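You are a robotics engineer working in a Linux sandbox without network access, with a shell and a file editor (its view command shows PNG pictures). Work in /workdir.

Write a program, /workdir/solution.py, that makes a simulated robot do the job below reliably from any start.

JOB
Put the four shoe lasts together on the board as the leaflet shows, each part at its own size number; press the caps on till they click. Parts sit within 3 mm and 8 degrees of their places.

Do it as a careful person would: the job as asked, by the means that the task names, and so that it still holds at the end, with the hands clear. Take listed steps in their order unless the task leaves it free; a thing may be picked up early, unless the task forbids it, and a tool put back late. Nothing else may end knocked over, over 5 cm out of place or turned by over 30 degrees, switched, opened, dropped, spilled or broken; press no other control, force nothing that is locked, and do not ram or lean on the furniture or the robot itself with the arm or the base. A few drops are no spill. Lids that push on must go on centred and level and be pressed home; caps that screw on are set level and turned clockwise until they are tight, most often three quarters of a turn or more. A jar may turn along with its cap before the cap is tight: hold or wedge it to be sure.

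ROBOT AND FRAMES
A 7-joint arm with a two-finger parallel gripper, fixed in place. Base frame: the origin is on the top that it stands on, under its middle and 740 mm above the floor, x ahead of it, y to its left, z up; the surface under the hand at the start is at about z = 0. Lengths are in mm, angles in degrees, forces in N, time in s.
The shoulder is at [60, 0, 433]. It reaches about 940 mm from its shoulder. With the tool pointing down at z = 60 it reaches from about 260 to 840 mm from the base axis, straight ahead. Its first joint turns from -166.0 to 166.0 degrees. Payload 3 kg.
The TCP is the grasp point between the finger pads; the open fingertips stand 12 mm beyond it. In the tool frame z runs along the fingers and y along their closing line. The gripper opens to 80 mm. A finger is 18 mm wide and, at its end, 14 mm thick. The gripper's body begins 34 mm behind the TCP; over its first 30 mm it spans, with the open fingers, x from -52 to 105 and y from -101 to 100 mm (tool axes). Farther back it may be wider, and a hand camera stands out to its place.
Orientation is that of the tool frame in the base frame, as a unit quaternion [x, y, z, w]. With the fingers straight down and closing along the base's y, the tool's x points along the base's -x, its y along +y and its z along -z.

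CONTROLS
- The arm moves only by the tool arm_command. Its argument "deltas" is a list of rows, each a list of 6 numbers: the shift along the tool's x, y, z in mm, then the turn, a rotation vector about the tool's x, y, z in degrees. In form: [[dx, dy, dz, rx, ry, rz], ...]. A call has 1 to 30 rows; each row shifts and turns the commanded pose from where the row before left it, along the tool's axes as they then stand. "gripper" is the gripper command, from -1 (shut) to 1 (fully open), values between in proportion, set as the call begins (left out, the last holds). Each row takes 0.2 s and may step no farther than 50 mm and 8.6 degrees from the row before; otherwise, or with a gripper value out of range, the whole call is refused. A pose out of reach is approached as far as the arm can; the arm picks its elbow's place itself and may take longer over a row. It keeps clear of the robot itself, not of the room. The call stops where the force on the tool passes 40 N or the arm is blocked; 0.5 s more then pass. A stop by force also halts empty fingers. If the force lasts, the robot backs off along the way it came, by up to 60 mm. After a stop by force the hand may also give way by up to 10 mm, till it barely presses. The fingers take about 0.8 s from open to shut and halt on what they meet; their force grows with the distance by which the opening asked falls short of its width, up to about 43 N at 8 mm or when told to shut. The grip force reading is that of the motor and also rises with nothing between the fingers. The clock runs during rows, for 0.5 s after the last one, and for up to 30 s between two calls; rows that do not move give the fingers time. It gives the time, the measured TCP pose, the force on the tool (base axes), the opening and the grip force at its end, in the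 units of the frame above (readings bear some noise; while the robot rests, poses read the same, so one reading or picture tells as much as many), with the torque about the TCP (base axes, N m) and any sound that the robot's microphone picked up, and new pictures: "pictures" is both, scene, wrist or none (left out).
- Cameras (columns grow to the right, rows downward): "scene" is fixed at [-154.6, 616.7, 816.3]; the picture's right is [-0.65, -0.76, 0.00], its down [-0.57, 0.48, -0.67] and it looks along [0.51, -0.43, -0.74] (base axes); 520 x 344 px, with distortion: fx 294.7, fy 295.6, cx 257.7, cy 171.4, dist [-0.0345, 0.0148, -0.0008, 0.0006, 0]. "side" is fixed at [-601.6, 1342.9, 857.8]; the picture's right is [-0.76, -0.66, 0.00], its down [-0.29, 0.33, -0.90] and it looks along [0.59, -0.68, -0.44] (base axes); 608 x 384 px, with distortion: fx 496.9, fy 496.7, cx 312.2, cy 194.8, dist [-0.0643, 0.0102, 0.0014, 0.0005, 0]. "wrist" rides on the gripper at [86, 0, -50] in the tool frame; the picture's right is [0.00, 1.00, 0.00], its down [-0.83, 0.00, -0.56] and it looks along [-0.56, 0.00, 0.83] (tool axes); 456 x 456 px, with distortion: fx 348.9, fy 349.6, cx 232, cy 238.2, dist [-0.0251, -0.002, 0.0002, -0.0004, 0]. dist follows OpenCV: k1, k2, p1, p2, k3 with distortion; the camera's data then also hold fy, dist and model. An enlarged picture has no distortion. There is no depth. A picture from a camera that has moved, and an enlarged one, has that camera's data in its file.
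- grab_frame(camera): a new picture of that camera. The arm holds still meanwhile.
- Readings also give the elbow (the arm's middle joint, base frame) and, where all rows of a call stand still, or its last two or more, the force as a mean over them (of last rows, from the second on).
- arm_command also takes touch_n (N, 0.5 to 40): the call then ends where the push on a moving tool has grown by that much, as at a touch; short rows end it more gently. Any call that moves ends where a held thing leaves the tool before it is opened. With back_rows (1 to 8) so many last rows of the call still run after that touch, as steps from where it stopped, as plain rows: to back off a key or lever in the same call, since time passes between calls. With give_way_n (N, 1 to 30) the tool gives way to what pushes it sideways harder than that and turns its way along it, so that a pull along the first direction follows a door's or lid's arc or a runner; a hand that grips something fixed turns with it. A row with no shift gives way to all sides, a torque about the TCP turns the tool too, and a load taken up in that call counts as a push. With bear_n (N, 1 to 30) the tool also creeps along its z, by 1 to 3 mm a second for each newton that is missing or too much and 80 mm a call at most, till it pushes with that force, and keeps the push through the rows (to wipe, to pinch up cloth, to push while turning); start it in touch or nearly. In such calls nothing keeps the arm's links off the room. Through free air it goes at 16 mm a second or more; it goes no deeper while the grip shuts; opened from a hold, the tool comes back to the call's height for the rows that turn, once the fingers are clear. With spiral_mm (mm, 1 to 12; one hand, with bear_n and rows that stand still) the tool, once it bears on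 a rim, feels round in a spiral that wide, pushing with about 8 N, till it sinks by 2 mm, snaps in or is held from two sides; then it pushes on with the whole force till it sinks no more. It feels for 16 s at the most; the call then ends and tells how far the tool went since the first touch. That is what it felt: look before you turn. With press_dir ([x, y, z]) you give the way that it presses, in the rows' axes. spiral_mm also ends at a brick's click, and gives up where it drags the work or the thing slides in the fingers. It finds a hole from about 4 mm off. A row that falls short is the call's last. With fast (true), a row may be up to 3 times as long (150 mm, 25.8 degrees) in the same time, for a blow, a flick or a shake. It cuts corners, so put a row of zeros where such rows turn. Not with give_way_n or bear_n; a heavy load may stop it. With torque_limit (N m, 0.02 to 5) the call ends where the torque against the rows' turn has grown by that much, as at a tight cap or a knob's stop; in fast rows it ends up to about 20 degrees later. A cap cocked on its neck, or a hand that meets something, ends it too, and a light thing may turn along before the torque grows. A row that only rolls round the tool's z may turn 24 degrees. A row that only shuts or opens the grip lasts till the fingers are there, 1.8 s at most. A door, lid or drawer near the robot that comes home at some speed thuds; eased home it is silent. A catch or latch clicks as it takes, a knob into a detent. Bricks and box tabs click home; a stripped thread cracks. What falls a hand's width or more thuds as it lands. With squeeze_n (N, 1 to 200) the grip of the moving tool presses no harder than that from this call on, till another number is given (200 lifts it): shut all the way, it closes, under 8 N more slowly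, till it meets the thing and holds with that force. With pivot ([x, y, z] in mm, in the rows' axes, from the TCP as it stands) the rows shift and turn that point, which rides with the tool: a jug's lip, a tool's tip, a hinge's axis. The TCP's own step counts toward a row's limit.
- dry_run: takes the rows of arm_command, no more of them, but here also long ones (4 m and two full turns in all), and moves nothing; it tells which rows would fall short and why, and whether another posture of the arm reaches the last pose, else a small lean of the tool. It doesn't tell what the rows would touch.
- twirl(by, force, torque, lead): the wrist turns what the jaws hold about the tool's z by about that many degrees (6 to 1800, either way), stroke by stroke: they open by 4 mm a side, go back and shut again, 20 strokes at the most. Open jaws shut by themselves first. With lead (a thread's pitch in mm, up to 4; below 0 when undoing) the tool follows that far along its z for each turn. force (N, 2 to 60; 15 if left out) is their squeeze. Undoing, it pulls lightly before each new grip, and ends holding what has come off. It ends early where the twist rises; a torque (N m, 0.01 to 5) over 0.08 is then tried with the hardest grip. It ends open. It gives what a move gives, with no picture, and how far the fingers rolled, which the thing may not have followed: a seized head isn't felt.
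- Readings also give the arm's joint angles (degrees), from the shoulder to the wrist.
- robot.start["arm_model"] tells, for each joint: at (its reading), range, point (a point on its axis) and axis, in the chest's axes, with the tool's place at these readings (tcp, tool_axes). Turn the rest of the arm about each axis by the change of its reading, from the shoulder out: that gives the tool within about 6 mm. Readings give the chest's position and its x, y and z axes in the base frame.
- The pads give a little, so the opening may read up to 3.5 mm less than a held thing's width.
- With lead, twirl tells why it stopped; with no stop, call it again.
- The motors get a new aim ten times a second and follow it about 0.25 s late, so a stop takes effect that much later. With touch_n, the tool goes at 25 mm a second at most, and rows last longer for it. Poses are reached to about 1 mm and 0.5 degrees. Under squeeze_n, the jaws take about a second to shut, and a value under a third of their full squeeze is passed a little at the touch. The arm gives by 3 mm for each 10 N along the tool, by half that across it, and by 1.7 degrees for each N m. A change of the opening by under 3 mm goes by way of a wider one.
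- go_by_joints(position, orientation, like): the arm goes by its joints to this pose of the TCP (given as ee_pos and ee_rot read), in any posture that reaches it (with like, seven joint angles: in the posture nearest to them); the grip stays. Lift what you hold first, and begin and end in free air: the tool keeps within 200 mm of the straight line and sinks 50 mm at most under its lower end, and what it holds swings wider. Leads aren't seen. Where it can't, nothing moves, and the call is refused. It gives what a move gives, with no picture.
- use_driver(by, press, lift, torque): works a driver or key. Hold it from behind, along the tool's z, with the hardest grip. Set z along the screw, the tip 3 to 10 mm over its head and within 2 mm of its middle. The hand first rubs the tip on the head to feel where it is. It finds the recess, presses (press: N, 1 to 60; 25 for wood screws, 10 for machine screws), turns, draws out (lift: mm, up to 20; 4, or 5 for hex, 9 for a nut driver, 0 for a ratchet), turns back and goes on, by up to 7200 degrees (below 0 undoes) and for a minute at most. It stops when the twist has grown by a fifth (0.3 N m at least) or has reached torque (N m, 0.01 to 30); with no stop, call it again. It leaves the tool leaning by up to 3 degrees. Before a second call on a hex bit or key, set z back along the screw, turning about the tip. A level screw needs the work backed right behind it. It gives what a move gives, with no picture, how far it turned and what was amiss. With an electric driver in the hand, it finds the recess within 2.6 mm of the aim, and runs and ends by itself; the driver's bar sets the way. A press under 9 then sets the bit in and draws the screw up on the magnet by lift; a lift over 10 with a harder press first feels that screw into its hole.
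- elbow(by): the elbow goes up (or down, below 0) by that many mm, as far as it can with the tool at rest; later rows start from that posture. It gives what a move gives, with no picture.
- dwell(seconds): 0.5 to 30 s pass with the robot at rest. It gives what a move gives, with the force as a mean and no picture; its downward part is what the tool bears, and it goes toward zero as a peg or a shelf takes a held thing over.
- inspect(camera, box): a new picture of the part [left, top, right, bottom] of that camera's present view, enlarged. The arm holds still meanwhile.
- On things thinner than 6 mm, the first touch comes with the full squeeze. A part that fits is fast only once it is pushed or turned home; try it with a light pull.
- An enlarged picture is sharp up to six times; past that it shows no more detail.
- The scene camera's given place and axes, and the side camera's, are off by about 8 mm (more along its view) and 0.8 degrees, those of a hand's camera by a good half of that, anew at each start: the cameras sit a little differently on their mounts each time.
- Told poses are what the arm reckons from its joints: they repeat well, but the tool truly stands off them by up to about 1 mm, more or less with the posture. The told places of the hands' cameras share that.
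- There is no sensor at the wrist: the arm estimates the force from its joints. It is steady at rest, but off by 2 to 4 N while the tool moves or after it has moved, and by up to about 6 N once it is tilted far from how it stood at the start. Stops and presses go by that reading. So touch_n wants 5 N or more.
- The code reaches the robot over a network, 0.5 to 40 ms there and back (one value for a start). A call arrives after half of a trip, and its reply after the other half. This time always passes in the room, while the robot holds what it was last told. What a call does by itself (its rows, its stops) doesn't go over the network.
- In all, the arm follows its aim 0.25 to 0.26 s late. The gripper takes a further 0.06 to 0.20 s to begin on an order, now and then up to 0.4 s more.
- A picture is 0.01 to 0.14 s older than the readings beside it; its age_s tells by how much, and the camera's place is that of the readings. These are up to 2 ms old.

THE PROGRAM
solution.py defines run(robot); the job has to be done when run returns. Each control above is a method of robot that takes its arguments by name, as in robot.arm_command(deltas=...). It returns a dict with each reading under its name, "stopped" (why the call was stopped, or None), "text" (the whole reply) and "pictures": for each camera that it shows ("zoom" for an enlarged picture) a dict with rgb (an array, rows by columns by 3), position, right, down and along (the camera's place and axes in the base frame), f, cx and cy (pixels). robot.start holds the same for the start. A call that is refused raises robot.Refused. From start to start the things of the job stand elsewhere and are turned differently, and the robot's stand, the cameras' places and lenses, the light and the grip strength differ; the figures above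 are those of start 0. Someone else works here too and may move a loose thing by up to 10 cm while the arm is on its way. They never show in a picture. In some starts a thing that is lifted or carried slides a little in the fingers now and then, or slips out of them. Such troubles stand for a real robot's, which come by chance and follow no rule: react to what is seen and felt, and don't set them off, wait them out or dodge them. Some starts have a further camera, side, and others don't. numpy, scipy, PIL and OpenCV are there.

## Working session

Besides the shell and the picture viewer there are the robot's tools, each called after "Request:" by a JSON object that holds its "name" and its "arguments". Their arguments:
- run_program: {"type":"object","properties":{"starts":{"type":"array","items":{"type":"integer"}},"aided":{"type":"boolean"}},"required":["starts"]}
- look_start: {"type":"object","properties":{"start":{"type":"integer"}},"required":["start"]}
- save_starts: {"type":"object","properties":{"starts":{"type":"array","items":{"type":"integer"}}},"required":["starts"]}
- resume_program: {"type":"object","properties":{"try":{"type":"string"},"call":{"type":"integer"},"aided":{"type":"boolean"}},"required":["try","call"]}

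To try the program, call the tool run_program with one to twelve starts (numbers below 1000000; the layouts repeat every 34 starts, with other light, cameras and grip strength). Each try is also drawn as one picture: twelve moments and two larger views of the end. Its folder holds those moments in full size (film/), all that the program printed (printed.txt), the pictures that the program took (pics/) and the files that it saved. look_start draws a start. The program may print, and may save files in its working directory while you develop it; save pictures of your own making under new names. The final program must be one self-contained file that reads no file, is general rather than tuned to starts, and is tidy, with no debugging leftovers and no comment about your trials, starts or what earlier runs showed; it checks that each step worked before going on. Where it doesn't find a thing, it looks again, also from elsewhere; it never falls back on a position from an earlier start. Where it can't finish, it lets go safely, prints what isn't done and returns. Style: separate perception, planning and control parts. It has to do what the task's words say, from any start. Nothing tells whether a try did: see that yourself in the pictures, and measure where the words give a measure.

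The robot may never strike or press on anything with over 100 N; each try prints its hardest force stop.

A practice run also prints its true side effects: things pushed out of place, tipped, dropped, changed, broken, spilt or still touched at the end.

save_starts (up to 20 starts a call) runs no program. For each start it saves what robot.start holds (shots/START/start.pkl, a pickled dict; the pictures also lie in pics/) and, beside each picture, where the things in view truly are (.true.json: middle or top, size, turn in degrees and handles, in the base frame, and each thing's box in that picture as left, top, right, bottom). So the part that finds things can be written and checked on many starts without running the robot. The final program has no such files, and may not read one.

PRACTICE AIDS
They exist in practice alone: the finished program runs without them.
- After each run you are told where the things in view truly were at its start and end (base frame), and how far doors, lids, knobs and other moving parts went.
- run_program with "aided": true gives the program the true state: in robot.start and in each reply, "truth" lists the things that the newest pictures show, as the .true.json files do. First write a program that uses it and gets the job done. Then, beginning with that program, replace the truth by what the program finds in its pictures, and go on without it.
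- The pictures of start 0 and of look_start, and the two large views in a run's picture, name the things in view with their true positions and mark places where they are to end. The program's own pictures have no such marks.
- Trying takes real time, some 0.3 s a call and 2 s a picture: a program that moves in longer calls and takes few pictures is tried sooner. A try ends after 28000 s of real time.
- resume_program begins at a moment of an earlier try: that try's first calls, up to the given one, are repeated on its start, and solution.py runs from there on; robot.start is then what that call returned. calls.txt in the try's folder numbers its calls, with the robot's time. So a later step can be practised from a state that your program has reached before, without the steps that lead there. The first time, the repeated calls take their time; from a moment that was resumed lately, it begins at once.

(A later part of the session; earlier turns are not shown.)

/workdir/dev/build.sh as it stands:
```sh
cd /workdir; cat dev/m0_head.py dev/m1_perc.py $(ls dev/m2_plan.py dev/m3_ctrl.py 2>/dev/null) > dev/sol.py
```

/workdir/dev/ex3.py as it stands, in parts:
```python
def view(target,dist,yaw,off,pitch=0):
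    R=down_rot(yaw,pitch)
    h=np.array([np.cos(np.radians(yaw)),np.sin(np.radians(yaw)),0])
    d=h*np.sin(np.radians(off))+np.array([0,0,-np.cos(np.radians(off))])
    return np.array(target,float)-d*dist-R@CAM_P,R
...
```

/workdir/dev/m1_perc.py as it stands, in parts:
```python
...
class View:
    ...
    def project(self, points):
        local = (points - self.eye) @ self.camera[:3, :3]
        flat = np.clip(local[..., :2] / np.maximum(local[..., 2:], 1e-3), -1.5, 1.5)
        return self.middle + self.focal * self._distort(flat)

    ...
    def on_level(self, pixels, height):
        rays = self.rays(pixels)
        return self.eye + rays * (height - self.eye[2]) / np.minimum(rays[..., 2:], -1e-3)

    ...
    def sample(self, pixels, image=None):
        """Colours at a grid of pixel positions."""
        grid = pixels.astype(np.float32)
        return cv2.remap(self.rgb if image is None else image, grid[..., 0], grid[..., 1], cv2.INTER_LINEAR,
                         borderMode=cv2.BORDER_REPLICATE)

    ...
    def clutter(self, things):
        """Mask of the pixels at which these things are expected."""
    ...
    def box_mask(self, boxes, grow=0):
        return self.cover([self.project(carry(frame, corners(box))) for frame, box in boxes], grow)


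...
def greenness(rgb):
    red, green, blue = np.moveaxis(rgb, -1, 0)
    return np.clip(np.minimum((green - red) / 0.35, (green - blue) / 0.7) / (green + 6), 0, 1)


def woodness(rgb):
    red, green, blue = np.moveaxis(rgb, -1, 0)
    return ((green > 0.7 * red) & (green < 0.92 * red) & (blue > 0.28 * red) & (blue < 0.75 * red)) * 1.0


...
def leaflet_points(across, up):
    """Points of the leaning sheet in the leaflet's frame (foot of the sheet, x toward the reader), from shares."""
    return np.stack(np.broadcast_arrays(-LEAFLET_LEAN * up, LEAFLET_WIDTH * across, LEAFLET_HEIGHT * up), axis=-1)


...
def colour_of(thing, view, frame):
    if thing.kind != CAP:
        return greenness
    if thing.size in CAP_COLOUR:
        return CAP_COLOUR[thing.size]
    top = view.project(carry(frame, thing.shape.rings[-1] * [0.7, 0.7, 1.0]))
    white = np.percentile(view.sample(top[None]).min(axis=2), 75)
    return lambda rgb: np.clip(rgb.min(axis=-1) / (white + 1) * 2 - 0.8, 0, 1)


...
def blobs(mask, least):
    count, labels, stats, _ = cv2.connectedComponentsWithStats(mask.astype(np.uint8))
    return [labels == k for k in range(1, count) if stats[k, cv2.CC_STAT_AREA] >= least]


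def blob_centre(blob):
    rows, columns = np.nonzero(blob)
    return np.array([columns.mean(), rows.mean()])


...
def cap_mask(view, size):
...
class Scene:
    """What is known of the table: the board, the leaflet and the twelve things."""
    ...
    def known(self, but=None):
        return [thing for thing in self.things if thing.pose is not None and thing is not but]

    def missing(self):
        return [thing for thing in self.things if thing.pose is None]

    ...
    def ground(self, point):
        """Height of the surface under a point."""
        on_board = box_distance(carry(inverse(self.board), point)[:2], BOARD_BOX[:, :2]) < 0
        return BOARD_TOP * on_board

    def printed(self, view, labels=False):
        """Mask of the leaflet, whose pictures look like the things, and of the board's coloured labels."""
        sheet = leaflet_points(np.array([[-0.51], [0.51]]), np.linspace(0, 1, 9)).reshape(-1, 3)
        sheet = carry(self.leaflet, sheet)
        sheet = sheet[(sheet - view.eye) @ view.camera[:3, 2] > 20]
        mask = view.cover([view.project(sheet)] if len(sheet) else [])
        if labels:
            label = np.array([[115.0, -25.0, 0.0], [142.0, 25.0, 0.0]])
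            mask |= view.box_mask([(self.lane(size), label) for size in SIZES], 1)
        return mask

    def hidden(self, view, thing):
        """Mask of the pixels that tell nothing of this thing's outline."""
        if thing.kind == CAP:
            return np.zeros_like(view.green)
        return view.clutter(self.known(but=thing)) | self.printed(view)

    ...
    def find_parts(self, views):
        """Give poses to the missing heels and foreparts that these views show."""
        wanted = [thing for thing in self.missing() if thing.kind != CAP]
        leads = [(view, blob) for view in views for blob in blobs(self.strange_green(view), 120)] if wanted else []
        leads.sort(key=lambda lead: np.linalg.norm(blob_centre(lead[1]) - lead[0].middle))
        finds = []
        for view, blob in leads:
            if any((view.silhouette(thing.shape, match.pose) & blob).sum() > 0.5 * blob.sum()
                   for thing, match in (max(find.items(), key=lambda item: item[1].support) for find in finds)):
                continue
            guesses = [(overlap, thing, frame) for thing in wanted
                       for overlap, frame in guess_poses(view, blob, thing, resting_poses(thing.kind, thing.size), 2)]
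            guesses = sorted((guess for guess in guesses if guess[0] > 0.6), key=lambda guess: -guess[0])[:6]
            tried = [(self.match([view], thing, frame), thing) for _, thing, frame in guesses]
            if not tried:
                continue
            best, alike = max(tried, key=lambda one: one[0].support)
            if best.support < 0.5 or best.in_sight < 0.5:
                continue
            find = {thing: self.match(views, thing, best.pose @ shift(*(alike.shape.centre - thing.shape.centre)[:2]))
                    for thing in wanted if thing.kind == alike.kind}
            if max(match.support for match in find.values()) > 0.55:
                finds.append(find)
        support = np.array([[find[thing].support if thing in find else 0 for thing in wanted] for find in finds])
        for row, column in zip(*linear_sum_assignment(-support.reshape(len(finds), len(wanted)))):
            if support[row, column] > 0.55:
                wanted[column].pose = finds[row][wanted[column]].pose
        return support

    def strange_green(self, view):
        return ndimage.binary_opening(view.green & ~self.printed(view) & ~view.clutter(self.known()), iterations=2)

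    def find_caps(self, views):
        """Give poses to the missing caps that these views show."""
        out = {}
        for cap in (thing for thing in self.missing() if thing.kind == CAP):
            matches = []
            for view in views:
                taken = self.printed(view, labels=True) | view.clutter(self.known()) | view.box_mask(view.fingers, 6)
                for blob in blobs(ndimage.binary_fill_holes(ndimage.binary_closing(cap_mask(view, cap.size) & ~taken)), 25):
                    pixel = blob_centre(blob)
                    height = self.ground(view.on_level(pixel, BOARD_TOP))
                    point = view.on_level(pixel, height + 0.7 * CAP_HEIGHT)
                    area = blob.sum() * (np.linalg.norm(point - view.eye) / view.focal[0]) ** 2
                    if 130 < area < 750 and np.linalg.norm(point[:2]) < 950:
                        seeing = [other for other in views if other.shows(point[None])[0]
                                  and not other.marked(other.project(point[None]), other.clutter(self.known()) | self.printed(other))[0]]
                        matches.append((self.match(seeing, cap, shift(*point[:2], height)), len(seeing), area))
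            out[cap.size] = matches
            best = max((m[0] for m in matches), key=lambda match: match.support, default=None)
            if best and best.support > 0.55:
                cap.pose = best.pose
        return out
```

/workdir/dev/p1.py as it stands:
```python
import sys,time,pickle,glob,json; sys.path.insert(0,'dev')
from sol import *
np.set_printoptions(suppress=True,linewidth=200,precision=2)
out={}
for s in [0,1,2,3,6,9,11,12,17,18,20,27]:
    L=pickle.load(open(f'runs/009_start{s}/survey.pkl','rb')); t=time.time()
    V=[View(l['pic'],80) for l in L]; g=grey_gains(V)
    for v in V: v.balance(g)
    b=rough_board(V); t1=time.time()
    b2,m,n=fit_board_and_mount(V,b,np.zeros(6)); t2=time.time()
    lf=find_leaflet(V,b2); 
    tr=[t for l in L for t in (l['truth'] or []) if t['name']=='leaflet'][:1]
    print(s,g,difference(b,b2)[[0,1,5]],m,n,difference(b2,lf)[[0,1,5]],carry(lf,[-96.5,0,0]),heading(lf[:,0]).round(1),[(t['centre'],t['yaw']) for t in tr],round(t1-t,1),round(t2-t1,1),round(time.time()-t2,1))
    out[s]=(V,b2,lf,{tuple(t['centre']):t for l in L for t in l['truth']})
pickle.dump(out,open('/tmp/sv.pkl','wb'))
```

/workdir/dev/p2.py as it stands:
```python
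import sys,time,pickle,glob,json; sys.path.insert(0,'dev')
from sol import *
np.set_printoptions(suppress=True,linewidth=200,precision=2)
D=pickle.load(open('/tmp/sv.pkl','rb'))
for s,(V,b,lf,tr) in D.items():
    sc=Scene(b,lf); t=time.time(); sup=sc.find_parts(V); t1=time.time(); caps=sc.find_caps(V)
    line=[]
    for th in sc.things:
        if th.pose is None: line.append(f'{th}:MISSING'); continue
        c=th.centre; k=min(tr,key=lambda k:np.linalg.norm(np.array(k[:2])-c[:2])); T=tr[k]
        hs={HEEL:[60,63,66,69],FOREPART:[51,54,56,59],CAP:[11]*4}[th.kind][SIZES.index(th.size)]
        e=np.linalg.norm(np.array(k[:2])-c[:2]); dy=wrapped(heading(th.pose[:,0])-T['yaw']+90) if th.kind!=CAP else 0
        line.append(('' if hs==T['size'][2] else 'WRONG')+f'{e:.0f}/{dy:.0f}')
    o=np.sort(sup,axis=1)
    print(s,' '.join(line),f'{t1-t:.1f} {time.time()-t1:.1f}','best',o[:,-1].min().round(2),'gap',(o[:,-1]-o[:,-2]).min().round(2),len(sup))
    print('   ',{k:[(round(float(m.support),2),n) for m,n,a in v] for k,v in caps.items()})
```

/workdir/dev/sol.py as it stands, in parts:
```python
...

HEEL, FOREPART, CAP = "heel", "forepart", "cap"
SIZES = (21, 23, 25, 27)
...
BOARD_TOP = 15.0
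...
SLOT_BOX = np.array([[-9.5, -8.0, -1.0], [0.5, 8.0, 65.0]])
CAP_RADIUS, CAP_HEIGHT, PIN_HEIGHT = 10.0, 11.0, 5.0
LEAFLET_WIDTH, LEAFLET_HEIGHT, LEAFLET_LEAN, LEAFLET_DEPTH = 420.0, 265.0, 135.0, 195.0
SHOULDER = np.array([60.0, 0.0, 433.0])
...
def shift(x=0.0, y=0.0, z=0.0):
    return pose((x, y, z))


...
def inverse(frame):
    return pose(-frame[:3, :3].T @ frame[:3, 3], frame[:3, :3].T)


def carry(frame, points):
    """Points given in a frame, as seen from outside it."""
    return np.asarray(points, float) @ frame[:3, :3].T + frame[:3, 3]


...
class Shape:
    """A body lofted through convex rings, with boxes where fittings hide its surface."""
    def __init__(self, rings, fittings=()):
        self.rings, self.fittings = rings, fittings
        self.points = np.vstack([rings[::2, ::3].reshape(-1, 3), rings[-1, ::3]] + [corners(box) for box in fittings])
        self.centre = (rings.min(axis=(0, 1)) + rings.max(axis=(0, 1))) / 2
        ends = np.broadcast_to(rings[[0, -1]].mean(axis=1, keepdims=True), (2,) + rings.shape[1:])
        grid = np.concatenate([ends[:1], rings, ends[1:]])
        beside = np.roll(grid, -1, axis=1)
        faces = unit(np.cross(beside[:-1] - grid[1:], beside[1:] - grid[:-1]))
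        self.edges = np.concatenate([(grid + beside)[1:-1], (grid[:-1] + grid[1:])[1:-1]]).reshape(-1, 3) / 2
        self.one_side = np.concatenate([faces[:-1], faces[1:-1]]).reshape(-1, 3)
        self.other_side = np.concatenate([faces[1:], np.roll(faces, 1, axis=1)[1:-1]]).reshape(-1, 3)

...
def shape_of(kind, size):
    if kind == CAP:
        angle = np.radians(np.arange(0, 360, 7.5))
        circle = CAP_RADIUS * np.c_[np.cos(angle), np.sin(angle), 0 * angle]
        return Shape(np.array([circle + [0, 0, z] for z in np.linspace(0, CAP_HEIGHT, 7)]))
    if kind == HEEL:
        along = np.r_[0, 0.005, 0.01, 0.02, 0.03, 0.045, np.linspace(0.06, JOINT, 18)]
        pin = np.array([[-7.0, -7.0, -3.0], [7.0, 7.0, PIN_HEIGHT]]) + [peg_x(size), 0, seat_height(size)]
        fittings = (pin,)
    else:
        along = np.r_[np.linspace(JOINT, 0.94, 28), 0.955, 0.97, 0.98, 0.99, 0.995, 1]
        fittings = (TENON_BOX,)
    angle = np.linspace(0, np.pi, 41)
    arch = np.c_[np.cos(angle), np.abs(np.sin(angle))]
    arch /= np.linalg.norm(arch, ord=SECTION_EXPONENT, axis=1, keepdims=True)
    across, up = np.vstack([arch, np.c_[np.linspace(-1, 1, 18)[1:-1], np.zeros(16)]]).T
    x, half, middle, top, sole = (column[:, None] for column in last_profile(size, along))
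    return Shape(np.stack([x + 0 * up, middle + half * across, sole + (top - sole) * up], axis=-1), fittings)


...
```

View /workdir/pics/a.png

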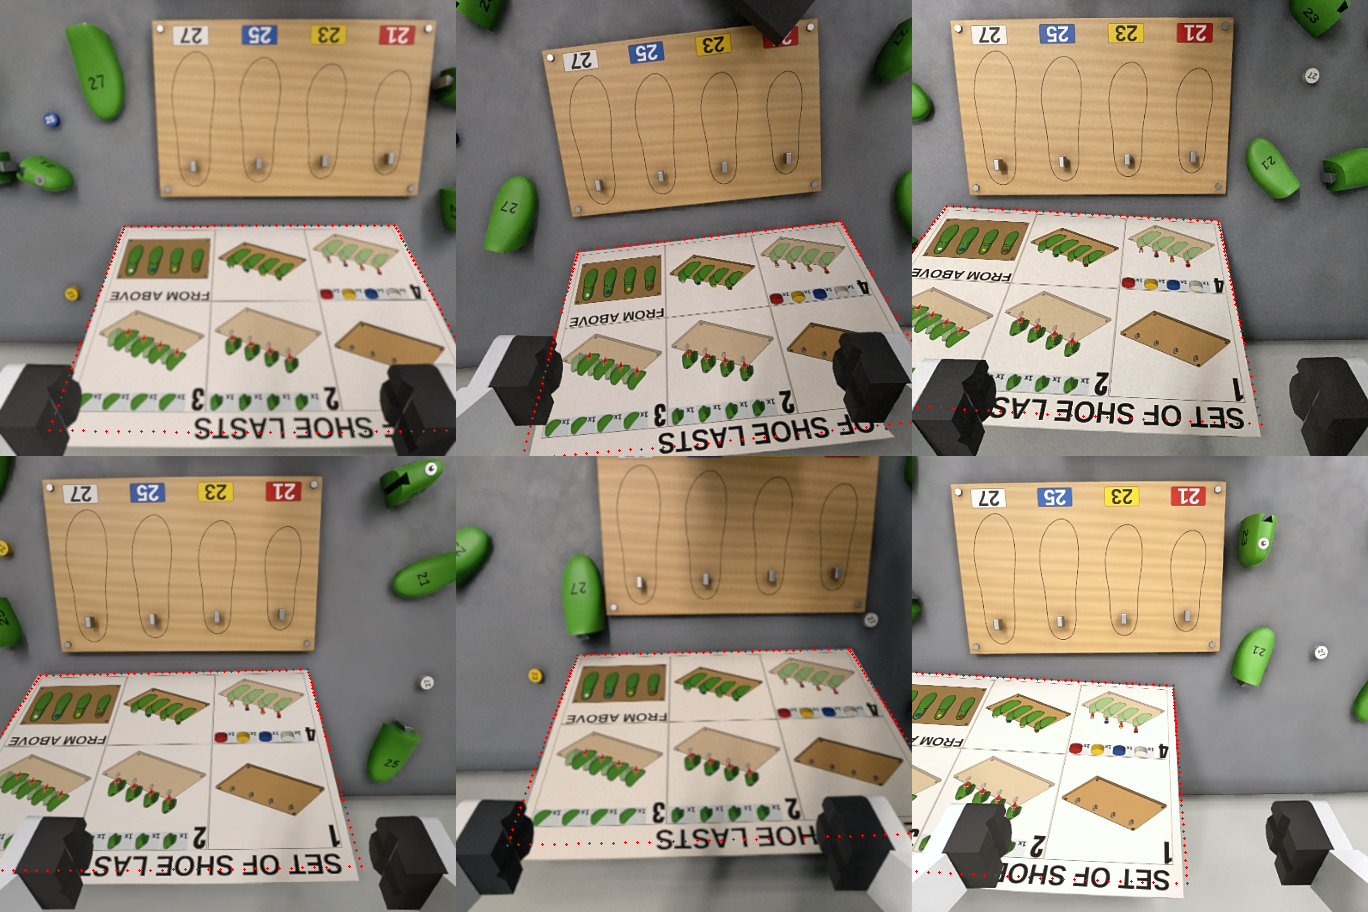

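```bash
cd /workdir && cat > /tmp/v.py <<'E'
import sys,time,pickle,glob,json; sys.path.insert(0,'dev')
from sol import *
D=pickle.load(open('/tmp/sv.pkl','rb'))
for s,px in ((0,(250,446)),(18,(200,425)),(12,(228,402)),(17,(250,433)),(6,(180,439))):
    V,b,lf,tr=D[s]
    v=min(V,key=lambda v:np.linalg.norm(v.project(carry(lf,leaflet_points(0.,0.5)))-v.middle))
    print(carry(inverse(lf),v.on_level(np.array(px,float),265)).round())
E
python /tmp/v.py
python - <<'E'
s=open('dev/m0_head.py').read()
s=s.replace('420.0, 265.0, 135.0, 195.0','420.0, 265.0, 150.0, 193.0')
s=s.replace('''HEEL, FOREPART, CAP = "heel", "forepart", "cap"''','''HEEL, FOREPART, CAP, SEAT = "heel", "forepart", "cap", "seat"''')
s=s.replace('CAP_RADIUS, CAP_HEIGHT, PIN_HEIGHT = 10.0, 11.0, 5.0','CAP_RADIUS, CAP_HEIGHT, SEAT_RADIUS, PIN_HEIGHT = 10.0, 11.0, 7.0, 5.0')
s=s.replace('''    if kind == CAP:
        angle = np.radians(np.arange(0, 360, 7.5))
        circle = CAP_RADIUS * np.c_[np.cos(angle), np.sin(angle), 0 * angle]
        return Shape(np.array([circle + [0, 0, z] for z in np.linspace(0, CAP_HEIGHT, 7)]))
''','''    if kind in (CAP, SEAT):
        angle = np.radians(np.arange(0, 360, 7.5))
        circle = np.c_[np.cos(angle), np.sin(angle), 0 * angle]
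        radius, levels = (CAP_RADIUS, np.linspace(0, CAP_HEIGHT, 7)) if kind == CAP else (SEAT_RADIUS, (-1.0, 0.0))
        return Shape(np.array([radius * circle + [0, 0, z] for z in levels]))
''')
s=s.replace('''        self.centre = (rings''','''        self.box = np.array([self.points.min(axis=0), self.points.max(axis=0)])
        self.centre = (rings''')
open('dev/m0_head.py','w').write(s)
s=open('dev/m1_perc.py').read()
s=s.replace('''    if thing.kind != CAP:
        return greenness
''','''    if thing.kind == SEAT:
        return lambda rgb: 1 - greenness(rgb)
    if thing.kind != CAP:
        return greenness
''')
s=s.replace('''        if thing.kind == CAP:
            return np.zeros_like(view.green)''','''        if thing.kind in (CAP, SEAT):
            return np.zeros_like(view.green)''')
s=s.replace('''np.array([[-0.51], [0.51]]), np.linspace(0, 1, 9)''','''np.array([[-0.51], [0.51]]), np.linspace(0, 1.03, 9)''')
s=s.replace('''        return support

    def strange''','''
    def strange''')
i=s.index('    def find_caps')
s=s[:i]+'''    def cap_leads(self, view, size):
        """Poses of the blobs that have a cap's colour and size and lie on bare table or board."""
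        taken = self.printed(view, labels=True) | view.clutter(self.known()) | view.box_mask(view.fingers, 6)
        angle = np.radians(np.arange(0, 360, 15))
        around = 2 * CAP_RADIUS * np.c_[np.cos(angle), np.sin(angle), 0 * angle]
        for blob in blobs(ndimage.binary_fill_holes(ndimage.binary_closing(cap_mask(view, size) & ~taken)), 25):
            pixel = blob_centre(blob)
            height = self.ground(view.on_level(pixel, BOARD_TOP))
            point = view.on_level(pixel, height + 0.7 * CAP_HEIGHT)
            square_mm = (np.linalg.norm(point - view.eye) / view.focal[0]) ** 2
            circle = np.pi * cv2.minEnclosingCircle(cv2.findNonZero(blob.astype(np.uint8)))[1] ** 2
            ring = view.sample(view.project(point + around)[None])[0]
            bare = (np.ptp(ring, axis=1) < 0.18 * ring.max(axis=1) + 2) | (woodness(ring) > 0)
            even = np.abs(np.log((ring[:, 1] + 8) / (np.median(ring[:, 1]) + 8))) < 0.3
            if 130 < blob.sum() * square_mm < 750 and blob.sum() > 0.5 * circle and (bare & even).mean() > 0.5:
                yield shift(*point[:2], height)

    def find_caps(self, views):
        """Give poses to the missing caps that these views show, each to the lead that most views agree on."""
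        for cap in (thing for thing in self.missing() if thing.kind == CAP):
            leads = [(view, frame) for view in views for frame in self.cap_leads(view, cap.size)]
            best = 0.0
            for _, frame in leads:
                witnesses = [view for view, other in leads if np.linalg.norm(other[:3, 3] - frame[:3, 3]) < CAP_RADIUS]
                match = self.match(witnesses, cap, frame)
                if match.support > 0.4 and match.support * len(witnesses) > best:
                    cap.pose, best = match.pose, match.support * len(witnesses)
'''
open('dev/m1_perc.py','w').write(s)
s=open('dev/p2.py').read()
s=s[:s.index('    o=np.sort')]+'''    print(s,' '.join(line[8:]),f'{t1-t:.1f} {time.time()-t1:.1f}',[sum(len(list(Scene.cap_leads(sc2,v,k))) for v in V) for k in SIZES])
'''
s=s.replace("t1=time.time(); caps","t1=time.time(); import copy; sc2=copy.deepcopy(sc); caps")
open('dev/p2.py','w').write(s)
E
sh dev/build.sh; python dev/p1.py >/dev/null; python dev/p2.py
```

```text
[-151.   24.  265.]
[-148.  -62.  265.]
[-153.   50.  265.]
[-150. -121.  265.]
[-153. -119.  265.]
0 1/0 4/0 2/0 0/0 1.5 0.7 [2, 2, 3, 10]
1 1/0 3/0 1/0 2/0 1.6 0.7 [1, 3, 2, 12]
2 3/0 2/0 3/0 3/0 1.6 0.7 [1, 2, 2, 14]
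3 2/0 2/0 1/0 2/0 1.5 0.7 [3, 2, 2, 13]
6 3/0 0/0 2/0 2/0 1.4 0.7 [2, 3, 1, 9]
9 8/0 5/0 5/0 13/0 1.4 0.6 [2, 2, 2, 6]
11 3/0 4/0 2/0 2/0 1.5 0.7 [2, 2, 3, 7]
12 4/0 5/0 3/0 5/0 1.5 0.6 [2, 2, 2, 7]
17 1/0 2/0 1/0 1/0 1.5 0.7 [2, 2, 2, 10]
18 cap 21:MISSING 1/0 1/0 2/0 1.5 0.6 [0, 3, 1, 10]
20 3/0 1/0 1/0 4/0 1.4 0.6 [2, 3, 2, 7]
27 5/0 5/0 5/0 7/0 1.4 0.7 [2, 3, 2, 7]
```

```bash
cd /workdir && grep -h -i -E "short|reach|stopped" runs/007_start18/printed.txt runs/008_start0/printed.txt runs/003_start18/printed.txt | cut -c1-420 | sort -u | head -12; grep -h -i sound runs/008_start0/printed.txt | head -3 | cut -c1-300; head -5 runs/008_start0/calls.txt | cut -c1-200
```

```text
(156, 74) 0 -15 10 would fall short: row 7, 8, 9, 10 (row 7: the arm would meet the robot's body; short by 4.0 mm and 0.0 degrees; no clear posture reaches the last pose from here)
(156, 74) 0 -25 10 would fall short: row 8, 9, 10 (row 8: the arm would meet the robot's body; short by 12.0 mm and 0.0 degrees; no clear posture reaches the last pose from here; it does with the tool turned by [-19.0, 21.0, 9.0] degrees about the base axes)
(156, 74) 0 -40 11 would fall short: row 10, 11 (row 10: the arm would meet the robot's body; short by 5.0 mm and 0.0 degrees; no clear posture reaches the last pose from here; it does with the tool turned by [-8.0, 11.0, 7.0] degrees about the base axes)
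(156, 74) 0 0 10 would fall short: row 7, 8, 9, 10 (row 7: the arm would meet the robot's body; short by 17.0 mm and 0.0 degrees; no clear posture reaches the last pose from here)
(156, 74) 180 25 14 would fall short: row 14 (row 14: the arm would meet the robot's body; short by 27.0 mm and 0.0 degrees; no clear posture reaches the last pose from here; it does with the tool turned by [0.0, 30.0, 0.0] degrees about the base axes)
(156, 74) 180 40 14 would fall short: row 14 (row 14: the arm would meet the robot's body; short by 7.0 mm and 0.0 degrees; no clear posture reaches the last pose from here; it does with the tool turned by [-8.0, 11.0, 7.0] degrees about the base axes)
(156, 74) 180 55 14 every row is in reach
(156, 74) 218 25 15 would fall short: row 13, 14, 15 (row 13: the arm would meet the robot's body; short by 3.0 mm and 0.0 degrees; no clear posture reaches the last pose from here)
(156, 74) 218 40 15 would fall short: row 14, 15 (row 14: the arm would meet the robot's body; short by 22.0 mm and 0.0 degrees; no clear posture reaches the last pose from here; it does with the tool turned by [-18.0, 24.0, 0.0] degrees about the base axes)
(156, 74) 218 55 15 would fall short: row 14, 15 (row 14: the arm would meet the robot's body; short by 13.0 mm and 0.0 degrees; no clear posture reaches the last pose from here; it does with the tool turned by [-9.0, 12.0, 0.0] degrees about the base axes)
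(156, 74) 38 -25 11 would fall short: row 9, 10, 11 (row 9: the arm would meet the robot's body; short by 17.0 mm and 0.0 degrees; no clear posture reaches the last pose from here)
(156, 74) 38 -40 11 would fall short: row 10, 11 (row 10: the arm would meet the robot's body; short by 21.0 mm and 0.0 degrees; no clear posture reaches the last pose from here; it does with the tool turned by [-18.0, 24.0, 0.0] degrees about the base axes)
1 1.8 s arm_command
2 4.8 s arm_command
3 7.2 s arm_command
4 9.3 s arm_command
5 9.3 s grab_framegrep: runs/003_start18/printed.txt: No such file or directory
```

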